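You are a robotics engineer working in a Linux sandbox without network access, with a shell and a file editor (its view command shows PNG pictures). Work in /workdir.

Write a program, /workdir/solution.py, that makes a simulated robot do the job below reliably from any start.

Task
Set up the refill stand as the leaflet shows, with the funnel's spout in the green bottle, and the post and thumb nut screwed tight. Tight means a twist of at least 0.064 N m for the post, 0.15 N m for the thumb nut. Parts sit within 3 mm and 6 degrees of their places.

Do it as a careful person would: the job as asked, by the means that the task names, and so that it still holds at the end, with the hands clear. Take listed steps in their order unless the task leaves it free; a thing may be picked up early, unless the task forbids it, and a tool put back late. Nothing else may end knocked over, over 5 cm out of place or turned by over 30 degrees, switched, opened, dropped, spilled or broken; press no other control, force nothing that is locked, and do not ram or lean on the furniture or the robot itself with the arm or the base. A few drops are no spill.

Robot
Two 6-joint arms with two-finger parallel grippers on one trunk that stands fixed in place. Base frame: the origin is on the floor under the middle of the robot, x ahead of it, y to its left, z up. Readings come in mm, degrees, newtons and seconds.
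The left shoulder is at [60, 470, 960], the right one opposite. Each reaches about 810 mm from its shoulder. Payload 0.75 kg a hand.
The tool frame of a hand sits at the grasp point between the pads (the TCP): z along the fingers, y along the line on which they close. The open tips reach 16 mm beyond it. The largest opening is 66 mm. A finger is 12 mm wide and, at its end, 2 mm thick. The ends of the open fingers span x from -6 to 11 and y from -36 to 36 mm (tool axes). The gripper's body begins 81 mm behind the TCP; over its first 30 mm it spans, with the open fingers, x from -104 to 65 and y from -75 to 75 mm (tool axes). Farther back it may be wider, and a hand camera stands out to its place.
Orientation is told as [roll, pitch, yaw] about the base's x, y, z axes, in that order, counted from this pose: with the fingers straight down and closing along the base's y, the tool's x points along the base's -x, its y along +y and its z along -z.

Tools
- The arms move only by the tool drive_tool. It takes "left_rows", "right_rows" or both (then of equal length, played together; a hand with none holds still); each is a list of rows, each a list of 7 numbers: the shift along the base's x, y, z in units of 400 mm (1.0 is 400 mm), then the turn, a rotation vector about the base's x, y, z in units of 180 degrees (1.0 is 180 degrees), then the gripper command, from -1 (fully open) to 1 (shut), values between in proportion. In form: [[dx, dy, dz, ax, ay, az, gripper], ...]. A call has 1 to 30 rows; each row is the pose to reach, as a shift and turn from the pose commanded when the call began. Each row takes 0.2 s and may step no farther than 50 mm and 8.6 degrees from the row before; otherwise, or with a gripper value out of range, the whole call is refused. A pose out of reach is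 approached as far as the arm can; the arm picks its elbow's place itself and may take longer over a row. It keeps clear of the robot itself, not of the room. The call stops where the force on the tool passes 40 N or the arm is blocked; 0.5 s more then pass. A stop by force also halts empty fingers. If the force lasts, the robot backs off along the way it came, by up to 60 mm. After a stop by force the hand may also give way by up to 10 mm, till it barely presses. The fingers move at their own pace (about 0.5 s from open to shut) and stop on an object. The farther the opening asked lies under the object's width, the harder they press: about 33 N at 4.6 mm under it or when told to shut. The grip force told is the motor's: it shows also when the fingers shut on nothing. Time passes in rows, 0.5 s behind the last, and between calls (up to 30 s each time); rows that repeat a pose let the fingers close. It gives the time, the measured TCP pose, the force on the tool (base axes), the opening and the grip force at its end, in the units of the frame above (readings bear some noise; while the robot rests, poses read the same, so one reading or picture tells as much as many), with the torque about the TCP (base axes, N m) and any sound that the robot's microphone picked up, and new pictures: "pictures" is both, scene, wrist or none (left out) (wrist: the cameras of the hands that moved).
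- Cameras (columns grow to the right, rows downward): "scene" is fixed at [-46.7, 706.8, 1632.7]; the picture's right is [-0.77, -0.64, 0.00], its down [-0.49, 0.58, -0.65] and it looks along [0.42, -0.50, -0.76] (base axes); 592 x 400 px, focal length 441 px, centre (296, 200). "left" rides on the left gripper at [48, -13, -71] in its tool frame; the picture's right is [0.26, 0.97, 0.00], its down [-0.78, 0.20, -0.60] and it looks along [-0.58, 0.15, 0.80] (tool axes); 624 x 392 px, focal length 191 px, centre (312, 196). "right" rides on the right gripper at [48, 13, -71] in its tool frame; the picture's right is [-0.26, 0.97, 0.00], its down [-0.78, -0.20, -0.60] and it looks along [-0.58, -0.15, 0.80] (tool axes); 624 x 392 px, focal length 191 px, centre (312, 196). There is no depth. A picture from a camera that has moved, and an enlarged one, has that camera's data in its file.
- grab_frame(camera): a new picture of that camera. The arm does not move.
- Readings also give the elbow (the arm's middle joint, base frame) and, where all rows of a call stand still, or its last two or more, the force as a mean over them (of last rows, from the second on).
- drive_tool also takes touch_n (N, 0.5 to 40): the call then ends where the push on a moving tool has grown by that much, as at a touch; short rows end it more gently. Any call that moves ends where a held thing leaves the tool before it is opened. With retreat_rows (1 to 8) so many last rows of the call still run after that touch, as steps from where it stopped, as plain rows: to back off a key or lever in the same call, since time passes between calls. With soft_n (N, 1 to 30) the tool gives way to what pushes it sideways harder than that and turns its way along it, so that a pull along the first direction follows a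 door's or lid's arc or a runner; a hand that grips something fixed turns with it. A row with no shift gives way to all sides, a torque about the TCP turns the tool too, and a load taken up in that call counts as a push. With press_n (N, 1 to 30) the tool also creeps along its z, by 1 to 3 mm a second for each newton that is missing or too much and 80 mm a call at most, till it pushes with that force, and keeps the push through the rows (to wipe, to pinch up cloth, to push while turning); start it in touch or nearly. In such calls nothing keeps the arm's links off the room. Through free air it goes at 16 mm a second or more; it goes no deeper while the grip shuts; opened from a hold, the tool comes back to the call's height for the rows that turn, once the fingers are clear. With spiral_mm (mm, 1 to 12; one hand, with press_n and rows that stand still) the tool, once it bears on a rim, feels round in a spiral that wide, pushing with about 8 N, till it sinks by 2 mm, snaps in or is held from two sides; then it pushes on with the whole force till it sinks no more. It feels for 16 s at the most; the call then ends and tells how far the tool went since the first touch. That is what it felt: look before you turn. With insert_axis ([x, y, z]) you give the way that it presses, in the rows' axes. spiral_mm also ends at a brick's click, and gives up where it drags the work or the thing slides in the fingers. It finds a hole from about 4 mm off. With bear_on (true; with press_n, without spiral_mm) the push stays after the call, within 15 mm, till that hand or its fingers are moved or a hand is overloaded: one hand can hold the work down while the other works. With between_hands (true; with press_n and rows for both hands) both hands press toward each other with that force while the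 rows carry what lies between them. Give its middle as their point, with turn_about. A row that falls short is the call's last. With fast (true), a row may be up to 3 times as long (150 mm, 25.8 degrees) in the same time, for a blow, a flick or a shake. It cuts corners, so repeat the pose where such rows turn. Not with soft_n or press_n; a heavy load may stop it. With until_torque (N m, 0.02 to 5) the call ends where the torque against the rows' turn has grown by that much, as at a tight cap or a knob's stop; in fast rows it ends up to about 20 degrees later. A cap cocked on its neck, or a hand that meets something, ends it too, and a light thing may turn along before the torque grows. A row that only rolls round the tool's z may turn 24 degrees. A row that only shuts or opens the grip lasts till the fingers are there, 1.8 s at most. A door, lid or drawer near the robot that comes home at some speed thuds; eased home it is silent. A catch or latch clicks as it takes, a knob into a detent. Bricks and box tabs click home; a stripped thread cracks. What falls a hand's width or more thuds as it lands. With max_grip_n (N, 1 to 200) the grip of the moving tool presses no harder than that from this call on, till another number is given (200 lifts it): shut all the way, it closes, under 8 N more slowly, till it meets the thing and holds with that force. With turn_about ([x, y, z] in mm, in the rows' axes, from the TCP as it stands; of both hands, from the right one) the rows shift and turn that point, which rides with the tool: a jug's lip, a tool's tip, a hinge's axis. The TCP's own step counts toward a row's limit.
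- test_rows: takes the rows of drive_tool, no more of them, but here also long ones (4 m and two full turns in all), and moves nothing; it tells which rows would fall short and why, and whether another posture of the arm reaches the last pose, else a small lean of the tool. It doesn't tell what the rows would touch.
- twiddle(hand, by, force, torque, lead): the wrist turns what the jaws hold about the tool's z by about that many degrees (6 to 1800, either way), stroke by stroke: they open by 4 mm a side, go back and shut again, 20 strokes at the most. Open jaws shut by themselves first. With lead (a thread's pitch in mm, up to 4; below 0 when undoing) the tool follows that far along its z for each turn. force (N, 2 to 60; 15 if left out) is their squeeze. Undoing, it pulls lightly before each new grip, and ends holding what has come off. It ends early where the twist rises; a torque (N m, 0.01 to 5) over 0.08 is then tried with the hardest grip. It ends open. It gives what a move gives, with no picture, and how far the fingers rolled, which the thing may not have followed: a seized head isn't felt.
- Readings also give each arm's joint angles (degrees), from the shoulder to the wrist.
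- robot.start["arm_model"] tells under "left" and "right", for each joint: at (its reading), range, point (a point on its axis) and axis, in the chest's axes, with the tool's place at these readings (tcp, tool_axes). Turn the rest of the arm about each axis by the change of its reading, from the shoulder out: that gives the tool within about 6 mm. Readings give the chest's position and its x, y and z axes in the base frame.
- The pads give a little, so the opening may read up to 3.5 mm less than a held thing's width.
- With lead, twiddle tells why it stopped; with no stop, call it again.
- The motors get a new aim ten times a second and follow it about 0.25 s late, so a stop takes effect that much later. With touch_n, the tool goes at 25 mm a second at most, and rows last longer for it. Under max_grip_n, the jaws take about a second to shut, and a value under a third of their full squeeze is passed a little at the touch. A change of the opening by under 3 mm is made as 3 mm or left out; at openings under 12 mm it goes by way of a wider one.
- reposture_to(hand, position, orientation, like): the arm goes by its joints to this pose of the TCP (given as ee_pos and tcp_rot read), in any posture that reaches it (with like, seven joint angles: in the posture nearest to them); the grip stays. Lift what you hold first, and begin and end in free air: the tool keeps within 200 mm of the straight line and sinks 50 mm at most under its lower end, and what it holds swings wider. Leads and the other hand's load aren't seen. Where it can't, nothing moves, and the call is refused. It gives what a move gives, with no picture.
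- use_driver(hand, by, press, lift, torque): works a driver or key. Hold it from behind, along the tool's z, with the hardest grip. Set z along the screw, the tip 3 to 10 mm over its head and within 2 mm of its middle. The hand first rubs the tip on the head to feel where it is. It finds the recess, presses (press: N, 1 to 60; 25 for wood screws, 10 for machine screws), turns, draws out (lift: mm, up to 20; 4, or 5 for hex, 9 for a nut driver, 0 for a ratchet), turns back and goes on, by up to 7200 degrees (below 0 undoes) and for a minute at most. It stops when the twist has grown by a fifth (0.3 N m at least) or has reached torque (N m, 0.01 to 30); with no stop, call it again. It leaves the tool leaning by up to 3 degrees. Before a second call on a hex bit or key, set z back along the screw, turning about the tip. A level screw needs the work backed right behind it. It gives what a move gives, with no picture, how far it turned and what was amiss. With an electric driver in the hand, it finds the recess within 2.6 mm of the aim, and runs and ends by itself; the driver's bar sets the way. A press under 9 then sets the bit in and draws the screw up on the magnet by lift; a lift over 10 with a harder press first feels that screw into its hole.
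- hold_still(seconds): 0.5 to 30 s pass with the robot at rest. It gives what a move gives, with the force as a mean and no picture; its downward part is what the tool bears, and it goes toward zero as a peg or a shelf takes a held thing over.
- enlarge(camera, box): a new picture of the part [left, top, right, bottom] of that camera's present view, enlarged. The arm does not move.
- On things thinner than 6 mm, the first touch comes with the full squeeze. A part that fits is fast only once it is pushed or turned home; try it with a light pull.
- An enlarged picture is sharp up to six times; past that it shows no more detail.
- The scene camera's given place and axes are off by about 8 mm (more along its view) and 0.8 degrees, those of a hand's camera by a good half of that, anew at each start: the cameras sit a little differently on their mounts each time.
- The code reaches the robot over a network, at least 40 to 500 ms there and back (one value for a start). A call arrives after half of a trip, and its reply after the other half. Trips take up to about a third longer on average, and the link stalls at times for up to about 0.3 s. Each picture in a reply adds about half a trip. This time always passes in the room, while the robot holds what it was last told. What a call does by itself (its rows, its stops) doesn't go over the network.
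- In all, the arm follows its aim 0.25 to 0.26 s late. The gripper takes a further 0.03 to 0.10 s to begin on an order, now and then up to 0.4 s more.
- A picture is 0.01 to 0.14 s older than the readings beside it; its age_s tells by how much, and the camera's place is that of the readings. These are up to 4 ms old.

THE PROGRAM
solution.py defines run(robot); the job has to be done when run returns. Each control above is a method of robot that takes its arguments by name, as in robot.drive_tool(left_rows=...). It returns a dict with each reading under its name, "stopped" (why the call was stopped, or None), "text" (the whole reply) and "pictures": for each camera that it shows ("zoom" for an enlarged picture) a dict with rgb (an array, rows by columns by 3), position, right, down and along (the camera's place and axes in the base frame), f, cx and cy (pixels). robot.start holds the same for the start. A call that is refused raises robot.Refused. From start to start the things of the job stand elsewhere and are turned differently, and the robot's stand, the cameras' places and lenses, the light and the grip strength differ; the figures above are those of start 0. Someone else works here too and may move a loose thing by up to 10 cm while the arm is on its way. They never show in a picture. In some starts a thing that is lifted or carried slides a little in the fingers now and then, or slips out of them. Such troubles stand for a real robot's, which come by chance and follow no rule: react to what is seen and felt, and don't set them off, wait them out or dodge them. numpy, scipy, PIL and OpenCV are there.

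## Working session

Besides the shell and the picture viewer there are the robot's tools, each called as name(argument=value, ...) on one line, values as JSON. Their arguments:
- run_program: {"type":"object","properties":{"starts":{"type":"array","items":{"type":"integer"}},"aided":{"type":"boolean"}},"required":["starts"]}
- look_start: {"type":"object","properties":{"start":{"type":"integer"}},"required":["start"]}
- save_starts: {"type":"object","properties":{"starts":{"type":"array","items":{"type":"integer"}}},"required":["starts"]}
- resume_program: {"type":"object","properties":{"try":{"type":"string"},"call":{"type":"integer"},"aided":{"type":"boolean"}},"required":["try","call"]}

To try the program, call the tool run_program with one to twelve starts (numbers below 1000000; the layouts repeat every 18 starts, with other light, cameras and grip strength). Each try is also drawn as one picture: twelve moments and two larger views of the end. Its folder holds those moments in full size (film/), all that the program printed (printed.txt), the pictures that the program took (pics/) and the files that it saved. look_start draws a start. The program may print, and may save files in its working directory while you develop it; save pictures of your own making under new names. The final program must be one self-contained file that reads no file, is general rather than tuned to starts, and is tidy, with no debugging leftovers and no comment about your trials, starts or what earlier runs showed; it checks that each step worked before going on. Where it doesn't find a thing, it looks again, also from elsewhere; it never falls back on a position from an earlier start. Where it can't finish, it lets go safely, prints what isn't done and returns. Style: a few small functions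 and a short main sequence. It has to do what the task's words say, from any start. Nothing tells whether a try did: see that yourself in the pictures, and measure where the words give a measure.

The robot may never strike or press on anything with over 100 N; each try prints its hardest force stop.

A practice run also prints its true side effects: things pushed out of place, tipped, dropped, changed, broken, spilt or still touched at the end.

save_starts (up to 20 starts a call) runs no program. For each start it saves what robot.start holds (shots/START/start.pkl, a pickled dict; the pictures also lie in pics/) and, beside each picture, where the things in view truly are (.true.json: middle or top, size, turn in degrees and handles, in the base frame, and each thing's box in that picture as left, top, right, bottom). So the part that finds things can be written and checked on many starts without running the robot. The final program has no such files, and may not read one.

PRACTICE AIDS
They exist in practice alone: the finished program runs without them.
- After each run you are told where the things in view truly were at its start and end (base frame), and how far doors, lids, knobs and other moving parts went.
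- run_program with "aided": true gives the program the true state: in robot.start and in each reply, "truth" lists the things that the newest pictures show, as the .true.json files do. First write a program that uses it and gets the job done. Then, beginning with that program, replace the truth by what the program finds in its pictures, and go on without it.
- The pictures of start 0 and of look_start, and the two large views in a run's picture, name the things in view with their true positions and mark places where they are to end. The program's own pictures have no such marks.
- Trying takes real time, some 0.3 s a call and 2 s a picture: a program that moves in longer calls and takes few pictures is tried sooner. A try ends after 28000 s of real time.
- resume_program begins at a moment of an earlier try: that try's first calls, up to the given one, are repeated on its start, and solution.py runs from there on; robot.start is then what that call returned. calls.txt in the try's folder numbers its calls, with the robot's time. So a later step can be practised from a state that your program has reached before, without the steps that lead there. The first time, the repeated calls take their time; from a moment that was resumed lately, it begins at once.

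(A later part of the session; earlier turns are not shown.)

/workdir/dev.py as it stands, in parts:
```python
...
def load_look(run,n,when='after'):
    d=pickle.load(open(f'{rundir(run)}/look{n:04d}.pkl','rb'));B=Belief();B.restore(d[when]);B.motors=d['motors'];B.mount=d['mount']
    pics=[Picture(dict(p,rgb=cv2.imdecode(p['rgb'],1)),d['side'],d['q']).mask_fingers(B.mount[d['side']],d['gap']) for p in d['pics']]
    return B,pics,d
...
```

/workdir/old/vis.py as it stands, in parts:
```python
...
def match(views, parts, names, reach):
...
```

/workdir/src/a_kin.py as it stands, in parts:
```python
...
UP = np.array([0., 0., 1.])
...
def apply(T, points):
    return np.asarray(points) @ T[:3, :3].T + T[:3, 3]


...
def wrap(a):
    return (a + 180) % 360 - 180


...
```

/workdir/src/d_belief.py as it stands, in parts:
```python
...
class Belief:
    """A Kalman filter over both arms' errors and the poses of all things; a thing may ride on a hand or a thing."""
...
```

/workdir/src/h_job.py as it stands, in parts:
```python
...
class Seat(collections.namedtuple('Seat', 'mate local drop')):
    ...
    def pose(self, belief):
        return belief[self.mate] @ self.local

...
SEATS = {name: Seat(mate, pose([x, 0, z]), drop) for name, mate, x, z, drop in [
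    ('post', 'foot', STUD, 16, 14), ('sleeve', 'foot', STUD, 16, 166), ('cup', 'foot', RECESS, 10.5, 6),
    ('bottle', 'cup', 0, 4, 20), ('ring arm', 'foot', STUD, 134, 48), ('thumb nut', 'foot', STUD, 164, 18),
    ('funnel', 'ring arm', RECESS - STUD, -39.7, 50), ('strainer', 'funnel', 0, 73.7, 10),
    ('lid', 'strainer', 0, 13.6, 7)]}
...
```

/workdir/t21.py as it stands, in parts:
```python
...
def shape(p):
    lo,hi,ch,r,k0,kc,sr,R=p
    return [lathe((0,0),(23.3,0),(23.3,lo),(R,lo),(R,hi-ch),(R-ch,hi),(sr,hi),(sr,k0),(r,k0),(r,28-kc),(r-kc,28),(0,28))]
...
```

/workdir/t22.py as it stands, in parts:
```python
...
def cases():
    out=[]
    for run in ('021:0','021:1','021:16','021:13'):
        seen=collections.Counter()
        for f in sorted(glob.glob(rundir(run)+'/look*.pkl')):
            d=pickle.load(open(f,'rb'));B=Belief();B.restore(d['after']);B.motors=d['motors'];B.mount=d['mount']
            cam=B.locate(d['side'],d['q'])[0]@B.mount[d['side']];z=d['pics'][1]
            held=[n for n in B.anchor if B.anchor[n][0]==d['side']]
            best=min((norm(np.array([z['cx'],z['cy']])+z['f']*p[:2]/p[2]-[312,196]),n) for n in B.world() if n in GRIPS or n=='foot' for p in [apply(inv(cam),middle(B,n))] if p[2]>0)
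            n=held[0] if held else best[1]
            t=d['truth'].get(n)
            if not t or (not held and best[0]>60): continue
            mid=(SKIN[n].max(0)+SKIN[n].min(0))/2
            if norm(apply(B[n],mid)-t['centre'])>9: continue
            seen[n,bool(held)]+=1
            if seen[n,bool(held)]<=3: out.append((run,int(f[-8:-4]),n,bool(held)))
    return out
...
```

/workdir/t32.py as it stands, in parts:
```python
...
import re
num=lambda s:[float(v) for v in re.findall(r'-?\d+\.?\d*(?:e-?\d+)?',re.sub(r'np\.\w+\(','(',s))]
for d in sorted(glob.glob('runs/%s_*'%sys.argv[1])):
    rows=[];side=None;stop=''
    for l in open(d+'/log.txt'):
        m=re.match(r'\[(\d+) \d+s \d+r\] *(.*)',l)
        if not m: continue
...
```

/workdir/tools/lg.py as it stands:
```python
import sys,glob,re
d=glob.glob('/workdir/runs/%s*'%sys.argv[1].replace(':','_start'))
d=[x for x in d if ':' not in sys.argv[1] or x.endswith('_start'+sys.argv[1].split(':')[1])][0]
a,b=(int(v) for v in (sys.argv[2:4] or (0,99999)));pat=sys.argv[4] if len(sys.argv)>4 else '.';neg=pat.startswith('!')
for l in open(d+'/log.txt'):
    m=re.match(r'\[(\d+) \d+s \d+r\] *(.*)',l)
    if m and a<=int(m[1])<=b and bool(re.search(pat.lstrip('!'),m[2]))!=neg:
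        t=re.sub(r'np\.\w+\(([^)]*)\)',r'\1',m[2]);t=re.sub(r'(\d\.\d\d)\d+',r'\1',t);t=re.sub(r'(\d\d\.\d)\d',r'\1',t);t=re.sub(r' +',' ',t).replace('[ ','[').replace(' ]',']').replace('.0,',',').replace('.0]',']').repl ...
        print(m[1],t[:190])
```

```bash
cd /workdir && ls runs/027_start50/film/ runs/027_start50 | head -30; cat tools/looks.py; python3 tools/lg.py 027:50 41 504 'look' | cut -c1-16 | tr '\n' ' '
```

```text
runs/027_start50:
calls.txt
film
film.png
log.txt
look0046.pkl
look0050.pkl
look0065.pkl
look0070.pkl
look0074.pkl
look0089.pkl
look0096.pkl
look0100.pkl
look0116.pkl
look0121.pkl
look0125.pkl
look0140.pkl
look0144.pkl
look0149.pkl
look0164.pkl
look0168.pkl
look0173.pkl
look0188.pkl
look0192.pkl
look0196.pkl
look0211.pkl
look0216.pkl
look0220.pkl
look0235.pkl
look0239.pkl
import sys;sys.path.insert(0,'/workdir')
from dev import *
# usage: looks.py rundir call[:which] ...   (which: w wide, z zoom)
run=sys.argv[1];ims=[]
for a in sys.argv[2:]:
    n,_,w=a.partition(':');B,pics,d=load_look(run,int(n))
    for p in ([pics[0]] if w=='w' else pics[1:] if w=='z' else pics):
        im=draw(p,B.camera(p)[0],B.world(),1);cv2.putText(im,n,(5,20),0,.7,(255,255,255),2);ims.append(im)
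if len(ims)>4: ims=[cv2.resize(i,None,fx=.8,fy=.8,interpolation=cv2.INTER_AREA) for i in ims]
save('/workdir/v/a.png',ims,2 if len(ims)<=4 else 3)
46 look right {f 50 look right {f 65 look right {f 70 look right {f 74 look right {f 89 look right {f 96 look left {fu 100 look left {f 116 look left {f 121 look right { 125 look right { 140 look right { 144 look right { 149 look right { 164 look right { 168 look right { 173 look right { 188 look right { 192 look right { 196 look right { 211 look right { 216 look right { 220 look right { 235 look right { 239 look right { 243 look right { 259 look right { 264 look right { 268 look right { 283 look right { 287 look right { 291 look right { 306 look right { 310 look right { 314 look right { 331 look right { 336 look left {f 341 look left {f 350 look left {f 355 look right { 361 look right { 378 look right { 382 look right { 388 look right { 405 look right { 410 look left {f 415 look left {f 426 look left {p 432 look right { 436 look right { 454 look right { 459 look left {f 463 look left {f 474 look left {p 479 look right { 485 look right { 503 look right { 
```

```bash
cd /workdir && ls runs/027_start50/film/; python3 tools/looks.py 027:50 50:w 188:w 306:w 350:w 378:w 426:w 454:w 474:w 503:w
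```

```text
00_0s.png
01_50s.png
02_116s.png
03_197s.png
04_313s.png
05_482s.png
06_671s.png
07_919s.png
08_1140s.png
09_1401s.png
10_1635s.png
11_1912s.png
```

View /workdir/v/a.png

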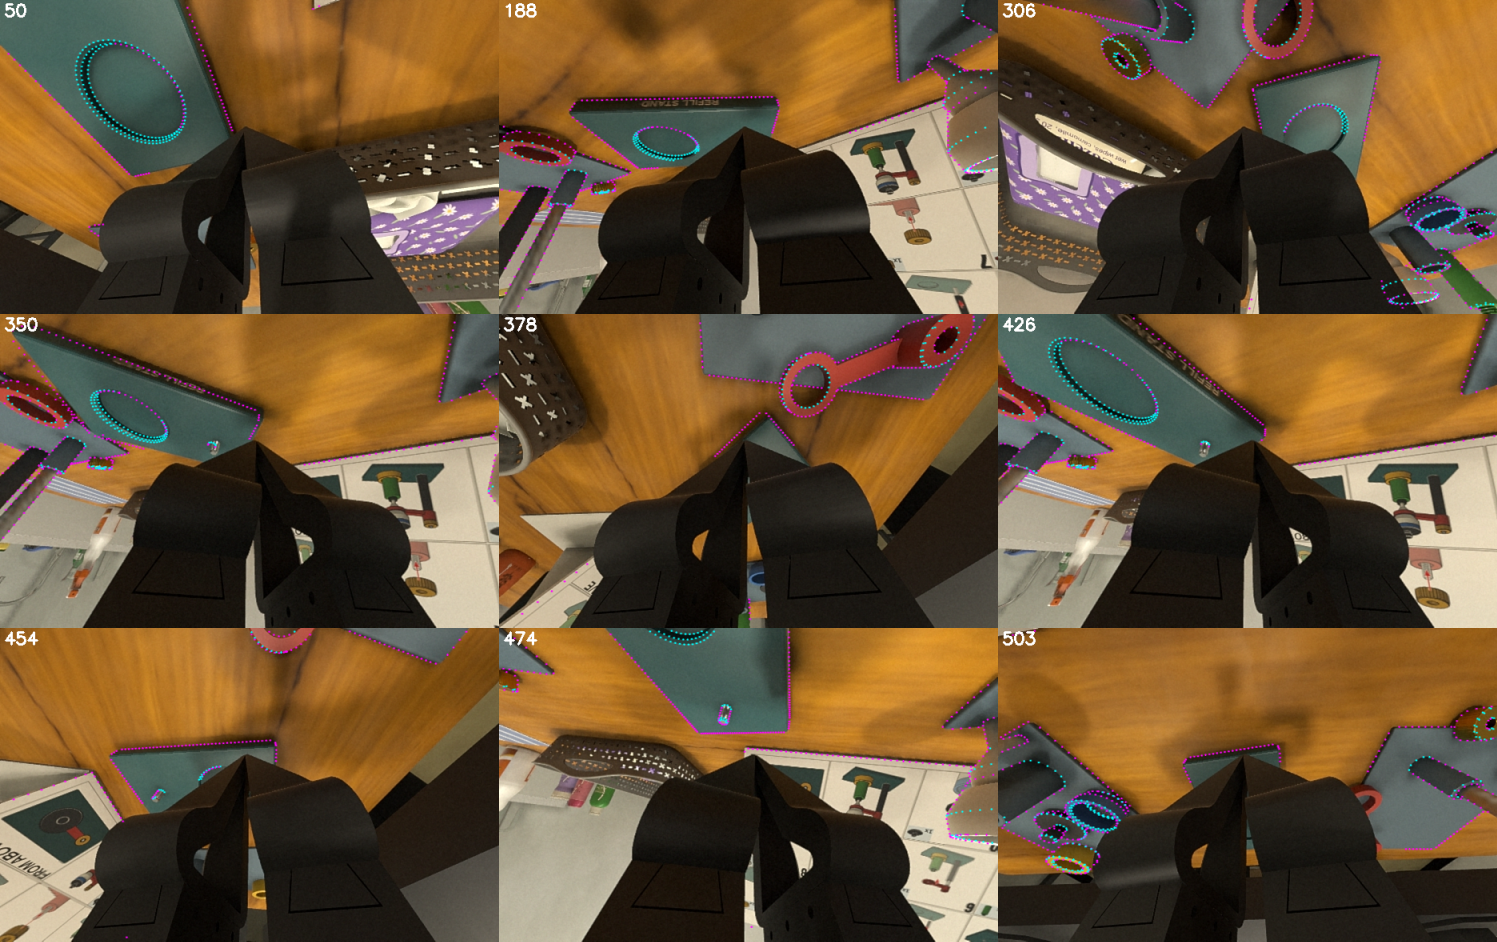

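```bash
cd /workdir && python3 -c "
import cv2,glob,numpy as np
fs=sorted(glob.glob('runs/027_start50/film/*.png'));ims=[cv2.imread(f) for f in fs];print(ims[0].shape)
h,w=ims[0].shape[:2]
c=[cv2.resize(i[int(h*.08):int(h*.55),int(w*.2):int(w*.66)],(440,304),interpolation=cv2.INTER_CUBIC) for i in ims]
for i,f in zip(c,fs): cv2.putText(i,f.split('/')[-1],(5,20),0,.6,(255,255,255),2)
cv2.imwrite('v/a.png',np.vstack([np.hstack(c[k:k+3]) for k in (0,3,6)]))"; python3 tools/lg.py 027:50 41 504 'pushed' | cut -c1-60 >/dev/null; grep -o '^\[[0-9]* [0-9]*s [0-9]*r\] pushed [0-9]* [0-9]*' runs/027_start50/log.txt | tr '\n' ';'
```

```text
(400, 640, 3)
[62 118s 429r] pushed 9 50;[86 154s 466r] pushed 7 65;[113 204s 515r] pushed 14 50;[137 241s 555r] pushed 7 65;[161 272s 589r] pushed 9 65;[185 304s 625r] pushed 0 50;[208 338s 660r] pushed 7 65;[232 375s 698r] pushed 9 65;[256 410s 736r] pushed 5 24;[280 447s 773r] pushed 14 36;[303 481s 811r] pushed 9 65;[328 514s 915r] pushed 7 65;[347 543s 942r] pushed 0 12;[375 589s 986r] pushed 9 65;[402 624s 1020r] pushed 7 65;[423 656s 1049r] pushed 0 36;[451 702s 1097r] pushed 9 65;[471 732s 1126r] pushed 0 24;[500 780s 1172r] pushed 14 65;
```

View /workdir/v/a.png

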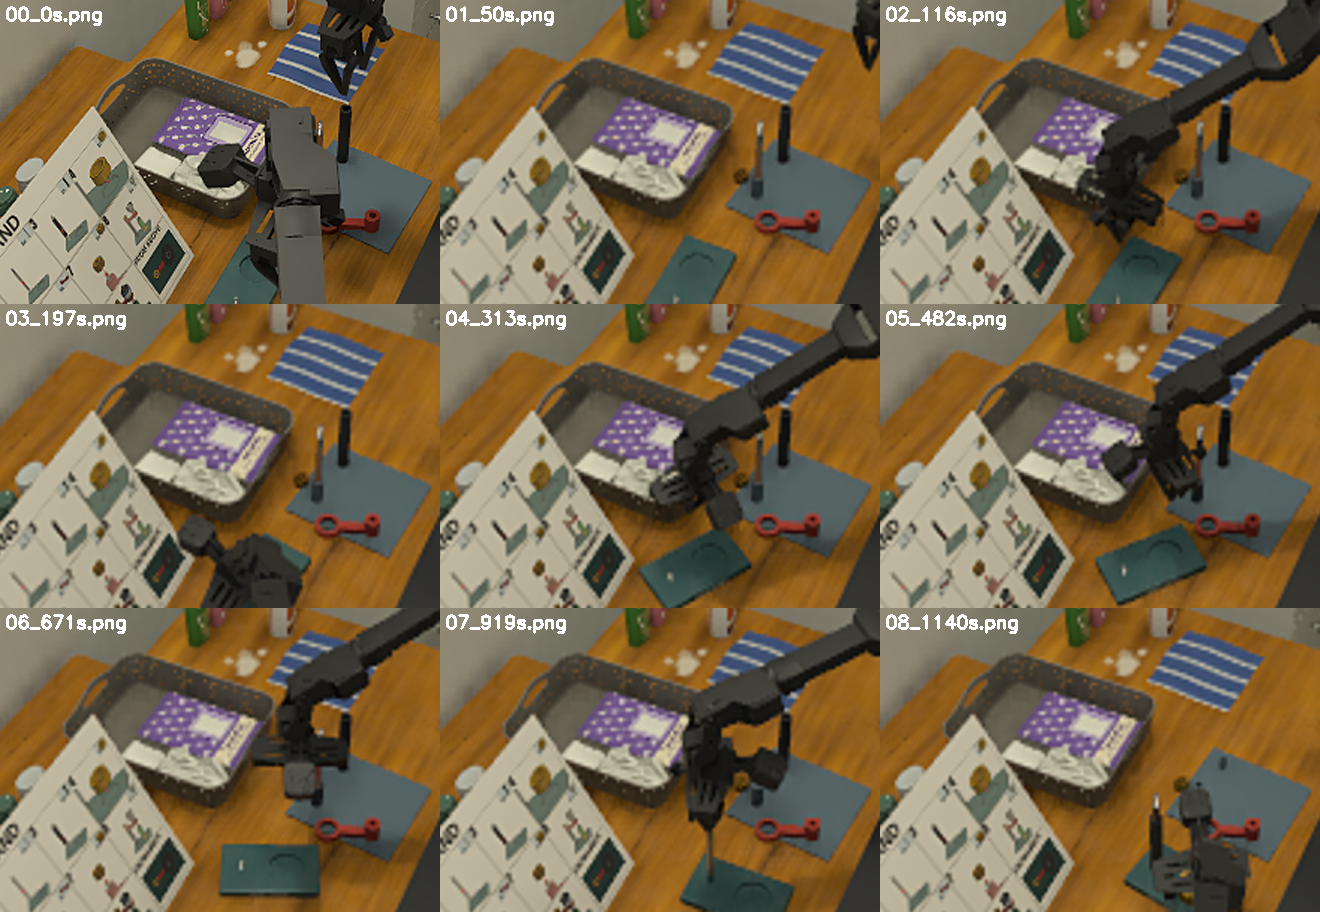

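```bash
cd /workdir && python3 tools/lg.py 027:50 355 403 | cut -c1-150; sed -n 370,376p runs/027_start50/calls.txt | cut -c1-400
```

```text
355 look right {postB:.83 foot:.77 ringarm:.83}
361 look right {postB:.85 foot:.80 ringarm:.77}
365 shove 8.14 0 3.18 [-1.57 -1.73 -2.88] [4.7, 2.4, -1.4]
366 shove 9.38 0.58 3.15 [-3.17 -3.5 -0.59] [6.9, -0.1, -2.1]
367 shove 11.3 3.36 3.12 [-3.32 -3.66 0.98] [1.8, -7.6, -0.1]
368 shove 12.0 5.94 3.12 [-3.16 -3.48 1.58] [2.4, -11.4, 2.4]
369 shove 12.0 8.93 3.13 [-3.18 -3.5 1.56] [2.5, -15.6, 8.6]
370 shove 12.1 12.1 3.12 [-3.04 -3.35 1.55] [2.5, -18.8, 12.6]
371 shove 17.5 15.3 3.13 [-3.04 -3.35 2.29] [-1.2, -24.5, 21.7]
372 STOPPED drive_tool stopped in row 6 (right hand): the force on the tool passed its limit at 40 N (the readings are from after the stop); the comma
373 STOPPED reposture_to stopped (right hand): the arm was blocked (hand on something outside); the commanded pose is now the measured one
373 shove 24.7 16.7 3.13 [-0.87 -0.96 3.99] [-0.5, 0.3, -0.3]
375 pushed 9 65 8.59 [421.7 -126.0 749.8] -134.6
378 look right {postB:.85 foot:.40 ringarm:.72}
378 again foot 0.78
378 seen [419.0 -123.6 749.8] -136.2
382 look right {funnelB:.82 postB:.85 foot:.82 strainer:.78 funnel:.69 thumbnut:.80}
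388 look right {funnelB:.83 postB:.85 foot:.82 strainer:.69 funnel:.61 thumbnut:.77}
391 shove 9.26 0 3.72 [-1.54 -1.48 -1.49] [5.2, 3.3, -0.6]
392 shove 9.81 0.20 3.69 [-1.92 -1.84 -0.51] [2.1, -2.9, -2.4]
393 shove 10.0 2.76 3.69 [-1.85 -1.76 0.22] [2.3, -4.9, 1.2]
394 shove 11.2 5.41 3.69 [-1.93 -1.84 0.47] [4.4, -9.1, 0.6]
395 shove 11.7 7.81 3.69 [-1.98 -1.88 0.79] [4.6, -10.7, 2.9]
396 shove 13.4 10.3 3.69 [-1.81 -1.71 1.72] [5.1, -13.4, 4.1]
397 shove 13.8 12.6 3.70 [-1.78 -1.68 1.92] [4.2, -18.3, 11.2]
398 shove 18.3 15.2 3.69 [-1.88 -1.77 2.83] [4.9, -20.2, 12.5]
399 STOPPED drive_tool stopped in row 5 (right hand): the arm was blocked (hand on something outside); the commanded pose is now the measured one
400 shove 23.5 16.7 3.69 [-2.22 -2.08 3.71] [6.1, -18.2, 17.1]
402 pushed 7 65 9.33 [414.3 -116.6 749.7] -137.9
370 580.5 s drive_tool
371 582.5 s drive_tool
372 584.5 s drive_tool
373 586.1 s reposture_to
374 587.5 s drive_tool
375 589.2 s drive_tool
376 590.5 s hold_still
```

```bash
cd /workdir && python3 tools/looks.py 027:50 291:w 310:w 314:w 331:w 355:w 361:w; python3 tools/lg.py 027:50 303 331 | cut -c1-150
```

```text
303 pushed 9 65 5.32 [418.3 -126.3 749.8] -127.8
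306 look right {funnelB:.76 postB:.80 foot:.80 bottle:.82 strainer:.74 funnel:.35 lid:.75 post:.78 ringarm:.82 thumbnut:.78}
306 seen [419.0 -128.7 749.8] -127.4
310 look right {funnelB:.76 postB:.85 foot:.83 strainer:.77 funnel:.56}
314 look right {funnelB:.78 postB:.85 foot:.84 strainer:.73 funnel:.58}
316 shove 9.21 0 3.67 [-0.76 -1.04 -2.67] [3.4, 4.2, -2.3]
317 shove 10.4 0.22 3.64 [-1.34 -1.76 -0.54] [6.9, 0.4, -2.3]
318 shove 11.2 2.61 3.62 [-0.99 -1.27 1.18] [3.6, -5.1, -4.6]
319 shove 11.3 5.18 3.63 [-0.85 -1.07 1.69] [3.4, -8.1, -1.9]
320 shove 11.3 7.89 3.63 [-0.81 -1.03 1.59] [-0.1, -14.6, 9.1]
321 shove 11.1 10.6 3.63 [-0.82 -1.04 1.47] [1, -17.9, 11.6]
322 shove 11.1 13.4 3.63 [-0.78 -1. 1.46] [0.8, -21.5, 15.9]
323 shove 13.8 16.2 3.64 [0.27 0.38 1.63] [1.7, -24, 19.1]
324 shove 14.0 18.2 3.66 [0.08 0.14 1.88] [3.9, 0.1, 3.6]
325 shove 14.1 20.8 3.66 [-0.57 -0.7 2.31] [6.9, -1.5, 6.2]
326 shove 14.2 23.5 3.64 [-0.62 -0.77 2.29] [6.6, -5.3, 10.5]
328 pushed 7 65 5.27 [415.6 -125.1 749.8] -128.4
331 look right {postB:.85 foot:.78}
331 seen [417.0 -125.4 749.7] -127.6
```

View /workdir/v/a.png

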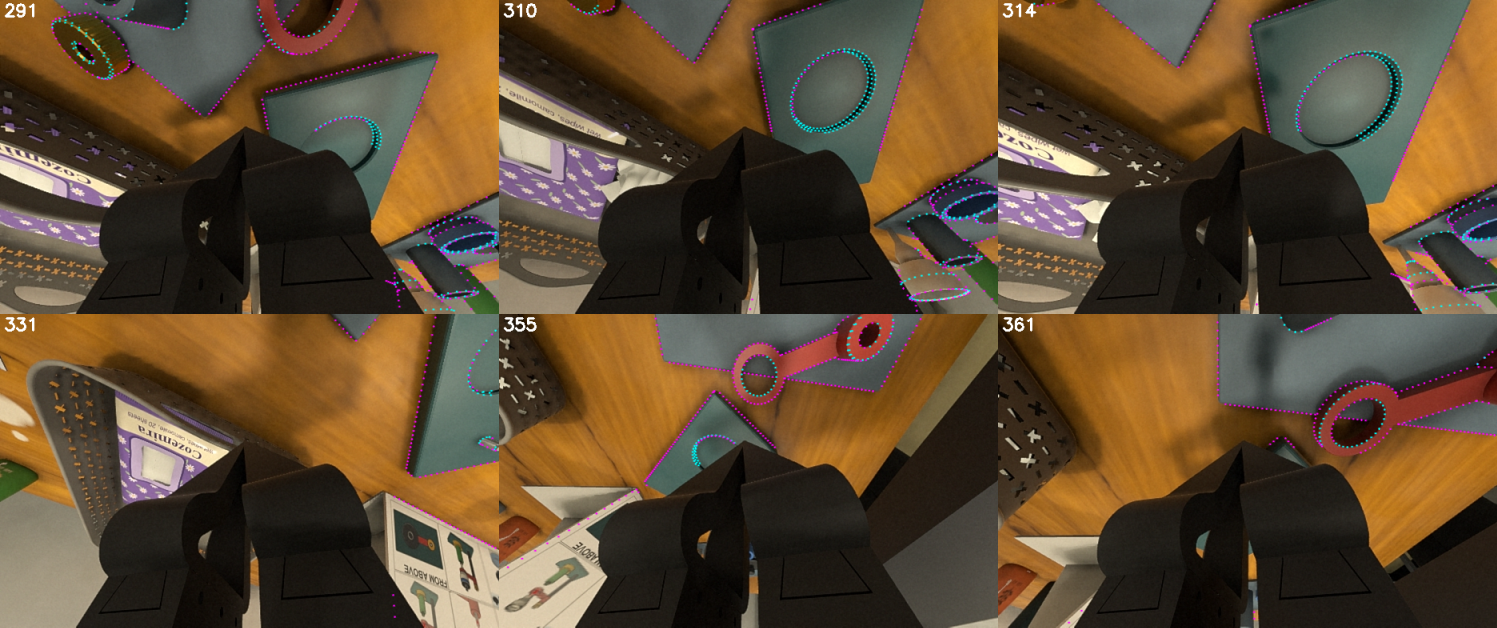

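```bash
cd /workdir && python3 tools/lg.py 027:42 0 2000 'STEP|TROUB' | head -30; python3 tools/lg.py 027:42 440 800 '!^(look|down|CHECK)' | cut -c1-170 | head -100
```

```text
2 STEP survey table
41 STEP position foot
42 STEP mount post
82 STEP screw post
384 STEP mount sleeve
460 STEP mount cup
520 STEP mount bottle
592 STEP mount ring arm
643 STEP mount thumb nut
703 STEP screw thumb nut
881 TROUBLE the thumb nut is not tight None
895 STEP screw thumb nut
948 TROUBLE the right arm was stopped None
998 TROUBLE the thumb nut is not found thumb nut
1043 TROUBLE the thumb nut is not found thumb nut
1088 TROUBLE the thumb nut is not found thumb nut
1133 TROUBLE the thumb nut is not found thumb nut
1178 TROUBLE the thumb nut is not found thumb nut
1223 TROUBLE the thumb nut is not found thumb nut
1268 TROUBLE the thumb nut is not found thumb nut
1313 TROUBLE the thumb nut is not found thumb nut
1358 TROUBLE the thumb nut is not found thumb nut
453 seen [-0.97 0.37 0.35] 0.56
459 sits sleeve [-0.52 0.17 0.9] 0.11 -149.8
459 sleeve err [3.55 0.08 0.31] tilt 0.1/0 yaw -58.8/-146.0 [365, -102, 825] @ 459
459 foot err [3.98 -0.43 -0.51] tilt 0.1/0 yaw 91.0/91.0 [364, -51, 765] @ 459
460 STEP mount cup
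460 sits cup [290.2 77.1 -2.78] 2.00 -94.8
460 plan cup (17.2, 'left') 10.0 58 None
477 in hand [5.17 0.1 25.4] [-0.17 -0. -0.99] 57.1
477 place 4.97
493 lined up 1.00 [0.27 0.72 7.29] 0.27
501 seen [-0.62 0. 2.52] 4.56
508 lined up 1.00 [-0.22 -0.04 8.15] 0.42
513 seen [-0.08 -0.25 0.11] 0.59
519 sits cup [0.84 0.21 0.73] 0.68 19.4
519 cup err [2.87 1.2 0.75] tilt 0.5/0 yaw 110.4/163.0 [364, -23, 772] @ 519
519 foot err [2.67 0.34 -0.34] tilt 0.2/0 yaw 91.0/91.0 [365, -51, 765] @ 519
520 STEP mount bottle
520 sits bottle [230.7 -185.0 3.43] 90.4 145.0
520 aside [465. 280. 750.] None
520 aside [405. 310. 750.] None
520 aside [465. 340. 750.] None
520 aside [345. 325. 750.] None
520 aside [285. 325. 750.] None
520 aside [480. 220. 750.] None
520 plan bottle (3.81, 'right') 0.00 38 relay
520 plan bottle (3.05, 'left') 105.0 38 None
538 in hand [69.3 -0.43 -10] [-0.96 0.01 0.27] 36.6
563 in hand [2.94 0.04 75.2] [0. 0. -1.] 36.6
563 place 2.31
579 lined up 1.00 [-0.68 0.35 21.7] 0.84
585 seen [-0.66 0.78 -1.62] 0.96
591 sits bottle [-0.68 0.53 -1.02] 0.77 -145.4
591 bottle err [3.46 0.36 0.39] tilt 0.4/0 yaw -34.6/3.0 [364, -23, 810] @ 591
591 foot err [3.19 0.35 -0.42] tilt 0.3/0 yaw 91.1/91.0 [365, -51, 765] @ 591
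592 STEP mount ring arm
592 sits ring arm [-286.3 103.4 -126.5] 4.82 -131.0
592 plan ring arm (5.99, 'right') 0.00 28 None
609 in hand [2.06 -0.25 29.] [0.01 0.01 -1.] 26.4
609 place 2.28
623 lined up 1.00 [0.17 -0.46 50.5] 0.26
636 seen [-0.39 0.69 2.1] 0.50
642 sits ring arm [-0.69 0.82 2.53] 1.22 0.56
642 ring arm err [2.86 0.63 2.15] tilt 1.2/2 yaw 91.5/92.0 [364, -58, 898] @ 642
642 foot err [2.6 0.43 -0.46] tilt 0.2/0 yaw 91.0/91.0 [365, -51, 765] @ 642
643 STEP mount thumb nut
643 sits thumb nut [-144.6 113.6 -165.2] 1.19 28.6
643 plan thumb nut (9.97, 'right') 0.00 28 None
663 in hand [2.19 -0.21 19.1] [0. 0.01 -1.] 27.1
663 place 2.25
677 lined up 1.00 [-0.52 0.06 13] 0.47
687 seen [-0.67 1.22 3.98] 10.6
691 lined up 0.00 [0.06 0.55 8.09] 1.17
696 seen [-0.35 0.89 1.06] 1.36
702 sits thumb nut [-0.41 1.16 1.37] 1.36 75.3
702 thumb nut err [2.44 0.04 0.79] tilt 1.1/0 yaw 166.3/89.0 [366, -101, 928] @ 702
702 foot err [3.13 0.14 -0.52] tilt 0.3/0 yaw 90.9/91.0 [365, -51, 765] @ 702
703 STEP screw thumb nut
714 steady 2.89
732 ring miss -1.28
742 regrip 1.63 [-0.55 1.1 4.92]
745 stroke True 149.5 [0.58 0.07 0.] [-0.14, -0.06, 0.06] [-0.03 -0.84 -0.59 -0.08 0.49 -0.06]
750 ring miss -0.33
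755 regrip 0.43 [-0.66 1.17 6.04]
758 stroke True 149.2 [0.2 0.29 0.] [-0.13, 0.02, 0.01] [-0.12 -0.85 -0.59 -0.08 -0.01 0.03]
763 ring miss -0.17
769 regrip 0.51 [-0.67 1.16 6.34]
772 stroke True 149.5 [0.41 0.53 0.] [-0.06, -0.06, 0] [-0.12 -0.83 -0.59 -0.08 -0.01 0.03]
777 ring miss -0.10
784 regrip 1.49 [-0.63 1.14 6.72]
787 stroke True 149.2 [0.66 0.88 0.] [-0.15, 0.08, 0.03] [-0.12 -1.19 -0.75 -0.08 -0.34 0.03]
792 ring miss 0.02
797 regrip 0.47 [-0.61 1.11 7.89]
800 stroke True 149.5 [0.36 0.8 0.] [-0.13, 0, 0.02] [-0.01 -1.19 -0.81 -0.08 0.19 -0.02]
```

```bash
cd /workdir && python3 tools/lg.py 027:42 800 1000 '!^(look|down|CHECK|ring miss)' | cut -c1-170 | head -60; python3 tools/lg.py 027:42 60 384 'regrip|stroke|twist|seen|lined|post err' | cut -c1-110
```

```text
800 stroke True 149.5 [0.36 0.8 0.] [-0.13, 0, 0.02] [-0.01 -1.19 -0.81 -0.08 0.19 -0.02]
812 regrip 0.90 [-0.6 1.09 8.35]
815 stroke True 149.5 [0.31 0.77 0.] [-0.01, -0.01, 0.01] [-0.03 -1.26 -0.7 -0.08 0.03 0.07]
825 regrip 0.37 [-0.59 1.07 8.8]
828 stroke True 148.8 [0.29 0.69 0.] [-0.12, -0.01, 0.06] [-0.03 -1.26 -0.69 -0.08 0.35 0.07]
836 regrip 0.53 [-0.58 1.05 8.27]
840 stroke False -86.6 [0.45 0.84 0.] [0.07, 0.01, 0] [-0.03 -1.26 -0.69 -0.08 0.35 0.07]
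854 regrip 0.18 [-0.56 1.06 7.39]
870 twist [0.09 0.09 0.18 0.21 0.22 0.25 0.26]
876 again ring arm 0.61
881 sits thumb nut [-0.56 1.08 7.38] 0.74 -0.12
881 TROUBLE the thumb nut is not tight None
895 review thumb nut {funnelB:.77 postB:.78 foot:.76 cup:.73 bottle:.80 strainer:.64 funnel:.71 lid:.73 post:.63 sleeve:.82 ringarm:.73 thumbnut:.50}
895 review thumb nut {funnelB:.77 postB:.79 foot:.77 cup:.75 bottle:.80 strainer:.64 funnel:.71 lid:.73 post:.63 sleeve:.83 ringarm:.73 thumbnut:.51}
895 hint thumb nut 0.70 1
895 hint thumb nut 0.67 1
895 find thumb nut [] 0.70
895 thumb nut err [2.98 1.93 6.77] tilt 0.7/0 yaw 91.0/48.0 [366, -101, 921] @ 895
895 STEP screw thumb nut
908 steady 2.89
931 regrip 1.02 [-0.79 0.97 0.98]
935 stroke False -134.1 [0.38 0.32 0.] [-0.1, 0.01, 0.05] [-0.12 -1.37 -0.71 0.03 -0.13 0.02]
947 STOPPED drive_tool stopped in row 2 (right hand): the arm was blocked (hand on something outside); the commanded pose is now the measured one
948 TROUBLE the right arm was stopped None
966 review thumb nut {funnelB:.69 postB:.79 foot:.19 cup:.32 bottle:.22 strainer:.64 funnel:.70 lid:.66 post:.17 sleeve:.22 ringarm:.23 thumbnut:.25}
966 hint foot 0.26 0.95
966 find foot [0.42 0.37 0.36 0.36] 0.64
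966 review thumb nut {funnelB:.71 postB:.78 cup:.24 bottle:.27 strainer:.64 funnel:.70 sleeve:.22 ringarm:.26 thumbnut:.09 foot:.69}
966 hint thumb nut 0.26 0.60
966 hint thumb nut 0.54 0.60
966 find thumb nut [0.44 0.41 0.4 0.38] 0.55
966 hint bottle 0.42 0.60
966 hint bottle 0.46 0.60
966 find bottle [0.36 0.35 0.34 0.33] 0.55
981 review thumb nut {funnelB:.78 postB:.81 cup:.22 bottle:.21 strainer:.69 lid:.68 sleeve:.27 ringarm:.27 foot:.73}
981 review thumb nut {funnelB:.78 postB:.81 cup:.23 bottle:.22 strainer:.66 lid:.68 sleeve:.27 ringarm:.30 foot:.73}
981 find thumb nut [0.46 0.44 0.42 0.41] 0.55
981 hint bottle 0.34 0.91
981 hint bottle 0.33 0.91
981 find bottle [0.43 0.36 0.35 0.33] 0.55
998 review thumb nut {funnelB:.81 postB:.70 cup:.25 bottle:.18 strainer:.78 funnel:.74 lid:.74 post:.37 sleeve:.36 ringarm:.18 foot:.57}
998 hint foot 0.44 1
998 find foot [0.52 0.5 0.46 0.43] 0.75
998 review thumb nut {funnelB:.81 postB:.74 cup:.82 bottle:.70 strainer:.77 funnel:.74 lid:.74 sleeve:.84 ringarm:.73 foot:.74}
998 find thumb nut [0.58 0.52 0.49 0.47] 0.55
998 foot err [5.71 -2.7 -1.55] tilt 0.4/0 yaw 75.7/76.0 [346, -20, 765] @ 998
998 TROUBLE the thumb nut is not found thumb nut
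70 lined up 1.00 [-0.16 -0.54 12.2] 0.60
75 seen [-0.1 0.08 -0.01] 0.32
81 post err [3.02 0.84 -1.51] tilt 0.2/0 yaw -53.6/-60.0 [364, -101, 853] @ 81
102 regrip 0.73 [-0.09 -0.1 4.18]
105 stroke True 149.5 [-0.36 1.01 0.] [0.02, 0.01, 0.01] [0.14 -1.35 -0.7 0. -0.01 0.02]
114 regrip 0.39 [-0.14 -0.03 3.09]
117 stroke True 149.5 [0.2 0.8 0.] [0.02, 0.13, 0.02] [0.07 -1.21 -0.82 0. -0.01 0.05]
126 regrip 0.98 [-0.17 0.02 2.1]
129 stroke True 149.7 [0.38 0.87 0.] [-0.17, 0.15, 0.01] [0.07 -1.21 -0.79 0. -0.53 0.]
138 regrip 1.46 [-0.18 0.06 1.02]
142 stroke False 56.4 [0.47 0.87 0.] [-0.25, 0.09, -0.01] [0.05 -1.11 -0.61 0. -0.1 0.01]
150 regrip 0.47 [-0.19 -0.03 0.58]
170 twist [0.04 0.06 0.06 0.07 0.1 0.05 0.08 0.06 0.05]
179 regrip 0.79 [-0.2 -0.01 0.52]
183 stroke False -140.8 [0.5 0.91 0.] [0.12, 0.01, -0.03] [0.01 -1.29 -0.3 0. -0.1 0.01]
190 regrip 0.53 [-0.2 -0.03 0.58]
210 twist [0.05 0.14 0.07 0.06 0.08 0.06 0.06 0.12 0.06]
219 regrip 1.29 [-0.21 -0.02 0.51]
223 stroke False -136.4 [0.94 0.8 0.] [0.08, -0.06, 0.05] [0.03 -1.15 -0.69 0. 0.15 0.03]
232 regrip 0.56 [-0.21 -0.04 0.56]
252 twist [0.09 0.07 0.01 0.03 0.05 0.04 0.06 0.1 0.06]
261 regrip 1.47 [-0.22 -0.03 0.51]
265 stroke False -128.9 [1.02 0.83 0.] [0.02, 0.12, 0.02] [0.03 -1.19 -0.88 0. 0.03 -0.17]
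274 regrip 0.74 [-0.22 -0.04 0.54]
294 twist [0.07 0.08 0.07 -0.02 0.11 0.05 0.06 0.09 0.12]
303 regrip 1.11 [-0.22 -0.03 0.48]
307 stroke False -144.5 [1.11 0.82 0.] [-0.05, 0.11, 0.03] [-0.04 -1.5 -0.3 0. -0.03 0.11]
316 regrip 0.76 [-0.22 -0.05 0.61]
336 twist [0.1 0.08 0.01 0.07 0.09 0.03 0.08 0.11 0.07]
345 regrip 1.14 [-0.22 -0.04 0.56]
349 stroke False -137.9 [1.21 0.85 0.] [-0.03, 0.12, 0.03] [0.06 -1.09 -0.69 0. -0.03 -0.09]
358 regrip 1.25 [-0.22 -0.04 0.63]
378 twist [0.06 0.09 0.07 0.08 0.08 0.06 0.08 0.09 0.07]
383 post err [3.25 0.38 -0.4] tilt 0.0/0 yaw 90.7/-74.0 [366, -101, 849] @ 383
```

```bash
cd /workdir && cat > t33.py <<'EOF'
from dev import *
import re
num=lambda s:[float(v) for v in re.findall(r'-?\d+\.?\d*(?:e-?\d+)?',re.sub(r'np\.\w+\(','(',s))]
for d in sorted(glob.glob('runs/%s_*'%sys.argv[1])):
    step=None;free=[];tw=[];n0=0
    for l in open(d+'/log.txt'):
        m=re.match(r'\[(\d+) \d+s \d+r\] *(.*)',l)
        if not m: continue
        t=m[2]
        if t.startswith('STEP'): step=t
        if step=='STEP screw post':
            if t.startswith('stroke True'): free.append(num(t)[6])
            if t.startswith('twist'): tw.append(num(t));n0=int(m[1])
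    rel=[];side=None
    for f in sorted(glob.glob(d+'/look*.pkl')):
        k=int(f[-8:-4]);T=pickle.load(open(f,'rb'))['truth']
        if n0 and k>n0-70 and 'post' in T:
            r=wrap(T['post']['yaw']-T['foot']['yaw'])
            if T['post']['at']==T['foot']['at'] and (not rel or rel[-1][1]!=r): rel.append((k,r))
    print(d[-2:],'free %.3f'%np.mean(free),[np.round(t,2).tolist() if len(t)<9 else 'mean %.3f'%np.mean(t[2:]) for t in tw],n0,' '.join('%d:%d'%r for r in rel[:14]))
EOF
python3 t33.py 027;python3 t33.py 024
```

```text
36 free 0.030 [[0.17]] 328 261:142 289:-157 300:-94 311:-32 322:132 333:129
37 free 0.013 ['mean 0.107'] 643 576:52 588:115 598:177 610:-122 621:44 648:36 1026:37 1040:36 1070:37 1102:36 1140:38
38 free 0.010 ['mean 0.090'] 549 489:97 501:158 512:-140 525:13 554:3 616:4 635:3 655:4 659:3 673:4
40 free 0.013 [[0.15]] 205 137:122 167:-176 178:-115 186:-51 197:116 210:112
41 free 0.057 [[0.05, 0.08, 0.13, 0.1, 0.09, 0.15]] 246 177:58 199:120 210:-178 220:-119 230:44 576:43 606:44
42 free 0.013 ['mean 0.067', 'mean 0.073', 'mean 0.050', 'mean 0.069', 'mean 0.066', 'mean 0.076'] 378 312:-162 354:-165 876:-166
43 free 0.020 ['mean 0.107'] 847 786:-20 798:41 810:104 823:-62 852:-78
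45 free 0.043 [[0.12, 0.09, 0.05, 0.12, 0.14, 0.1, 0.16]] 500 434:46 446:107 457:168 467:-127 480:35 505:30 566:31 570:30 727:31 731:30
50 free 0.003 [[0.11, 0.16]] 621 555:-168 576:-108 588:-48 599:15 612:-158 626:-169 676:-170 680:-169 708:-170 712:-169
52 free 0.005 ['mean 0.019', [0.08, 0.07, 0.1, 0.06, 0.09, 0.05, 0.15]] 322 253:-94 264:-35 292:-98 303:158 327:144
53 free 0.007 [[0.09, 0.11, 0.11, 0.14, 0.09, 0.01, 0.15]] 334 266:-168 278:-108 289:-48 301:16 314:-167 339:176 679:177 719:176 2488:177 3045:-180 4693:179
67 free 0.020 ['mean 0.067', 'mean 0.059', 'mean 0.070', 'mean 0.059', 'mean 0.060', 'mean 0.070', 'mean 0.076'] 1105 1043:88
38 free 0.020 ['mean 0.096'] 255 195:-178 207:-125 219:-67 231:111 260:106 315:107 321:106 410:107 445:106 486:107 492:106 522:107
40 free 0.023 [[0.07, 0.12, 0.1, 0.09, 0.15]] 191 124:75 147:131 157:-171 167:-114 178:73 196:58 282:59 298:58 525:59
42 free 0.017 ['mean 0.064'] 205 146:21 157:85 169:142 181:-42 210:-44 719:-43 736:-44 749:-43
43 free 0.040 ['mean 0.027', 'mean 0.086'] 439 374:-88 393:-56 405:-32 417:-121 444:-123
44 free 0.037 ['mean 0.076'] 165 101:96 113:151 122:-146 133:-91 141:101 579:103
45 free 0.030 ['mean 0.086'] 242 182:30 194:86 206:144 218:-47 247:-51
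46 free 0.007 [[0.08, 0.15]] 203 137:-30 160:30 172:96 184:149 194:-22 208:-23 526:-24 556:-23 588:-24
47 free 0.013 [[0.13, 0.11, 0.09, 0.04, 0.08, 0.15]] 175 112:-7 124:47 135:109 145:162 157:-1 180:-7 479:-8 492:-7
50 free 0.050 ['mean 0.014', 'mean -0.001', [0.09, 0.12, 0.09, 0.14]] 662 610:174 637:-159 648:-168 667:174 776:175
51 free 0.033 ['mean 0.084'] 218 149:141 161:-167 170:-107 182:-53 194:145 223:129 280:128 572:129
53 free 0.007 [[0.05, 0.13, 0.07, 0.14]] 350 281:-80 306:-25 315:37 326:93 336:-58 355:-74
67 free nan [] 0 
numpy/_core/fromnumeric.py:3860: RuntimeWarning: Mean of empty slice.
  return _methods._mean(a, axis=axis, dtype=dtype,
numpy/_core/_methods.py:144: RuntimeWarning: invalid value encountered in scalar divide
  ret = ret.dtype.type(ret / rcount)
```

```bash
cd /workdir && python3 tools/lg.py 027:42 895 950 | cut -c1-170; sed -n 933,950p runs/027_start42/calls.txt | tr '\n' ';'; ls runs/027_start42/look09* ; python3 - <<'EOF'
import pickle,glob
for f in sorted(glob.glob('/workdir/runs/027_start42/look09*'))+sorted(glob.glob('/workdir/runs/027_start42/views09*')):
    T=pickle.load(open(f,'rb'))['truth'];print(f[-13:],[(n,T[n]['centre'],T[n]['yaw'],T[n]['at']) for n in('foot','ring arm')])
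EOF
```

```text
895 review thumb nut {funnelB:.77 postB:.78 foot:.76 cup:.73 bottle:.80 strainer:.64 funnel:.71 lid:.73 post:.63 sleeve:.82 ringarm:.73 thumbnut:.50}
895 review thumb nut {funnelB:.77 postB:.79 foot:.77 cup:.75 bottle:.80 strainer:.64 funnel:.71 lid:.73 post:.63 sleeve:.83 ringarm:.73 thumbnut:.51}
895 hint thumb nut 0.70 1
895 hint thumb nut 0.67 1
895 find thumb nut [] 0.70
895 thumb nut err [2.98 1.93 6.77] tilt 0.7/0 yaw 91.0/48.0 [366, -101, 921] @ 895
895 STEP screw thumb nut
900 look right {funnelB:.85 postB:.77 foot:.79 cup:.74 strainer:.60 post:.80 sleeve:.81 ringarm:.79 thumbnut:.80}
904 look right {funnelB:.87 postB:.79 foot:.80 cup:.72 strainer:.65 post:.81 sleeve:.82 ringarm:.80 thumbnut:.80}
908 steady 2.89
912 look left {postB:.86 bottle:.71 sleeve:.86 ringarm:.66 thumbnut:.79}
916 look left {postB:.86 bottle:.71 sleeve:.85 ringarm:.69 thumbnut:.78}
924 look left {postB:.86 bottle:.76 sleeve:.85 ringarm:.75}
924 ring miss -0.12
927 look right {funnelB:.50 postB:.80 foot:.79 cup:.74 bottle:.79 strainer:.22 funnel:.38 lid:.51 post:.78 sleeve:.80 ringarm:.75 thumbnut:.80}
931 regrip 1.02 [-0.79 0.97 0.98]
935 stroke False -134.1 [0.38 0.32 0.] [-0.1, 0.01, 0.05] [-0.12 -1.37 -0.71 0.03 -0.13 0.02]
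940 look left {postB:.86 bottle:.78 sleeve:.86 ringarm:.71}
940 ring miss -0.18
943 look right {funnelB:.75 postB:.85 foot:.84 funnel:.32 sleeve:.81 ringarm:.83 thumbnut:.73}
947 STOPPED drive_tool stopped in row 2 (right hand): the arm was blocked (hand on something outside); the commanded pose is now the measured one
948 TROUBLE the right arm was stopped None
949 CHECKPOINT trouble 949
933 1118.0 s hold_still;934 1119.1 s drive_tool;935 1120.0 s reposture_to;936 1121.0 s drive_tool;937 1122.6 s drive_tool;938 1123.7 s hold_still;939 1123.8 s grab_frame;940 1124.0 s enlarge;941 1125.4 s hold_still;942 1125.5 s grab_frame;943 1125.7 s enlarge;944 1127.3 s drive_tool;945 1128.3 s drive_tool;946 1129.3 s drive_tool;947 1130.5 s drive_tool;948 1131.4 s reposture_to;949 1132.5 s hold_still;950 1133.6 s hold_still;runs/027_start42/look0900.pkl
runs/027_start42/look0904.pkl
runs/027_start42/look0912.pkl
runs/027_start42/look0916.pkl
runs/027_start42/look0924.pkl
runs/027_start42/look0927.pkl
runs/027_start42/look0940.pkl
runs/027_start42/look0943.pkl
/look0900.pkl [('foot', [365.0, -51.0, 765.0], 91.0, 900), ('ring arm', [365.0, -58.0, 899.0], 91.0, 900)]
/look0904.pkl [('foot', [365.0, -51.0, 765.0], 91.0, 904), ('ring arm', [365.0, -58.0, 899.0], 91.0, 904)]
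/look0912.pkl [('foot', [365.0, -51.0, 765.0], 91.0, 912), ('ring arm', [365.0, -58.0, 899.0], 91.0, 912)]
/look0916.pkl [('foot', [365.0, -51.0, 765.0], 91.0, 916), ('ring arm', [365.0, -58.0, 899.0], 91.0, 916)]
/look0924.pkl [('foot', [365.0, -51.0, 765.0], 91.0, 924), ('ring arm', [365.0, -58.0, 899.0], 91.0, 924)]
/look0927.pkl [('foot', [365.0, -51.0, 765.0], 91.0, 927), ('ring arm', [365.0, -58.0, 899.0], 91.0, 927)]
/look0940.pkl [('foot', [369.0, -50.0, 765.0], 93.0, 940), ('ring arm', [370.0, -56.0, 899.0], 92.0, 940)]
/look0943.pkl [('foot', [370.0, -50.0, 765.0], 93.0, 943), ('ring arm', [370.0, -56.0, 899.0], 92.0, 943)]
views0966.pkl [('foot', [346.0, -20.0, 765.0], 76.0, 966), ('ring arm', [345.0, -26.0, 899.0], 75.0, 966)]
views0981.pkl [('foot', [346.0, -20.0, 765.0], 76.0, 981), ('ring arm', [345.0, -26.0, 899.0], 75.0, 981)]
views0998.pkl [('foot', [346.0, -20.0, 765.0], 76.0, 998), ('ring arm', [345.0, -26.0, 899.0], 75.0, 998)]
```

```bash
cd /workdir && cat > t34.py <<'EOF'
from dev import *
for n in (904,927,943):
    B,p,d=load_look('027:42',n);print(n,d['q'],d['gap'],'tool-nut',apply(B['right'],8*UP)-apply(SEATS['thumb nut'].pose(B),10.5*UP),B['right'][:3,2])
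st=pickle.load(open('runs/027_start42/state0949.pkl','rb'));B=Belief();B.__dict__.update(st['belief'])
print(apply(B['right'],8*UP)-apply(SEATS['thumb nut'].pose(B),10.5*UP));print({k:v for k,v in st['arms']['right'].items()}, st['arms']['left']['q'])
EOF
python3 t34.py; python3 tools/looks.py 027:42 927:w 943:w 924:w 940:w
```

```text
904 [50.34 25.48 74.39 -0.81 80.16  2.38] 50.2 tool-nut [-0.53 -1.38 22.86] [ 0.01 -0.   -1.  ]
927 [  50.18   26.07   77.37   -0.44   76.23 -149.51] 41.9 tool-nut [-0.64 -1.21  2.43] [ 0.01  0.01 -1.  ]
943 [ 46.98  25.38  76.98  -1.79  75.72 -31.99] 41.6 tool-nut [ 19.37 -22.18  10.79] [ 0.05  0.01 -1.  ]
[ 18.97 -19.05  11.43]
{'side': 'right', 'grip': -0.2727272727272727, 'held': None, 'width': 28, 'source': array([[  -0.87,    0.5 ,    0.01,  260.75],
       [   0.5 ,    0.87,   -0.01, -247.51],
       [  -0.01,   -0.01,   -1.  ,  774.29],
       [   0.  ,    0.  ,    0.  ,    1.  ]]), 'calibrated': True, 'droop': array([ 6.69, -0.35, -0.87,  2.57, -0.89,  1.99]), 'slack': array([0., 0., 0., 0., 0., 0.]), 'q': array([ 48.51,  26.24,  75.54,  -4.77,  77.02, -34.63]), 'gap': 40.3, 'sent': array([[ -0.03,  -1.  ,   0.06, 347.44],
       [ -1.  ,   0.03,   0.03, -71.49],
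       [ -0.03,  -0.06,  -1.  , 949.55],
       [  0.  ,   0.  ,   0.  ,   1.  ]])} [ -44.91   35.61  102.29 -113.8    49.22  141.71]
```

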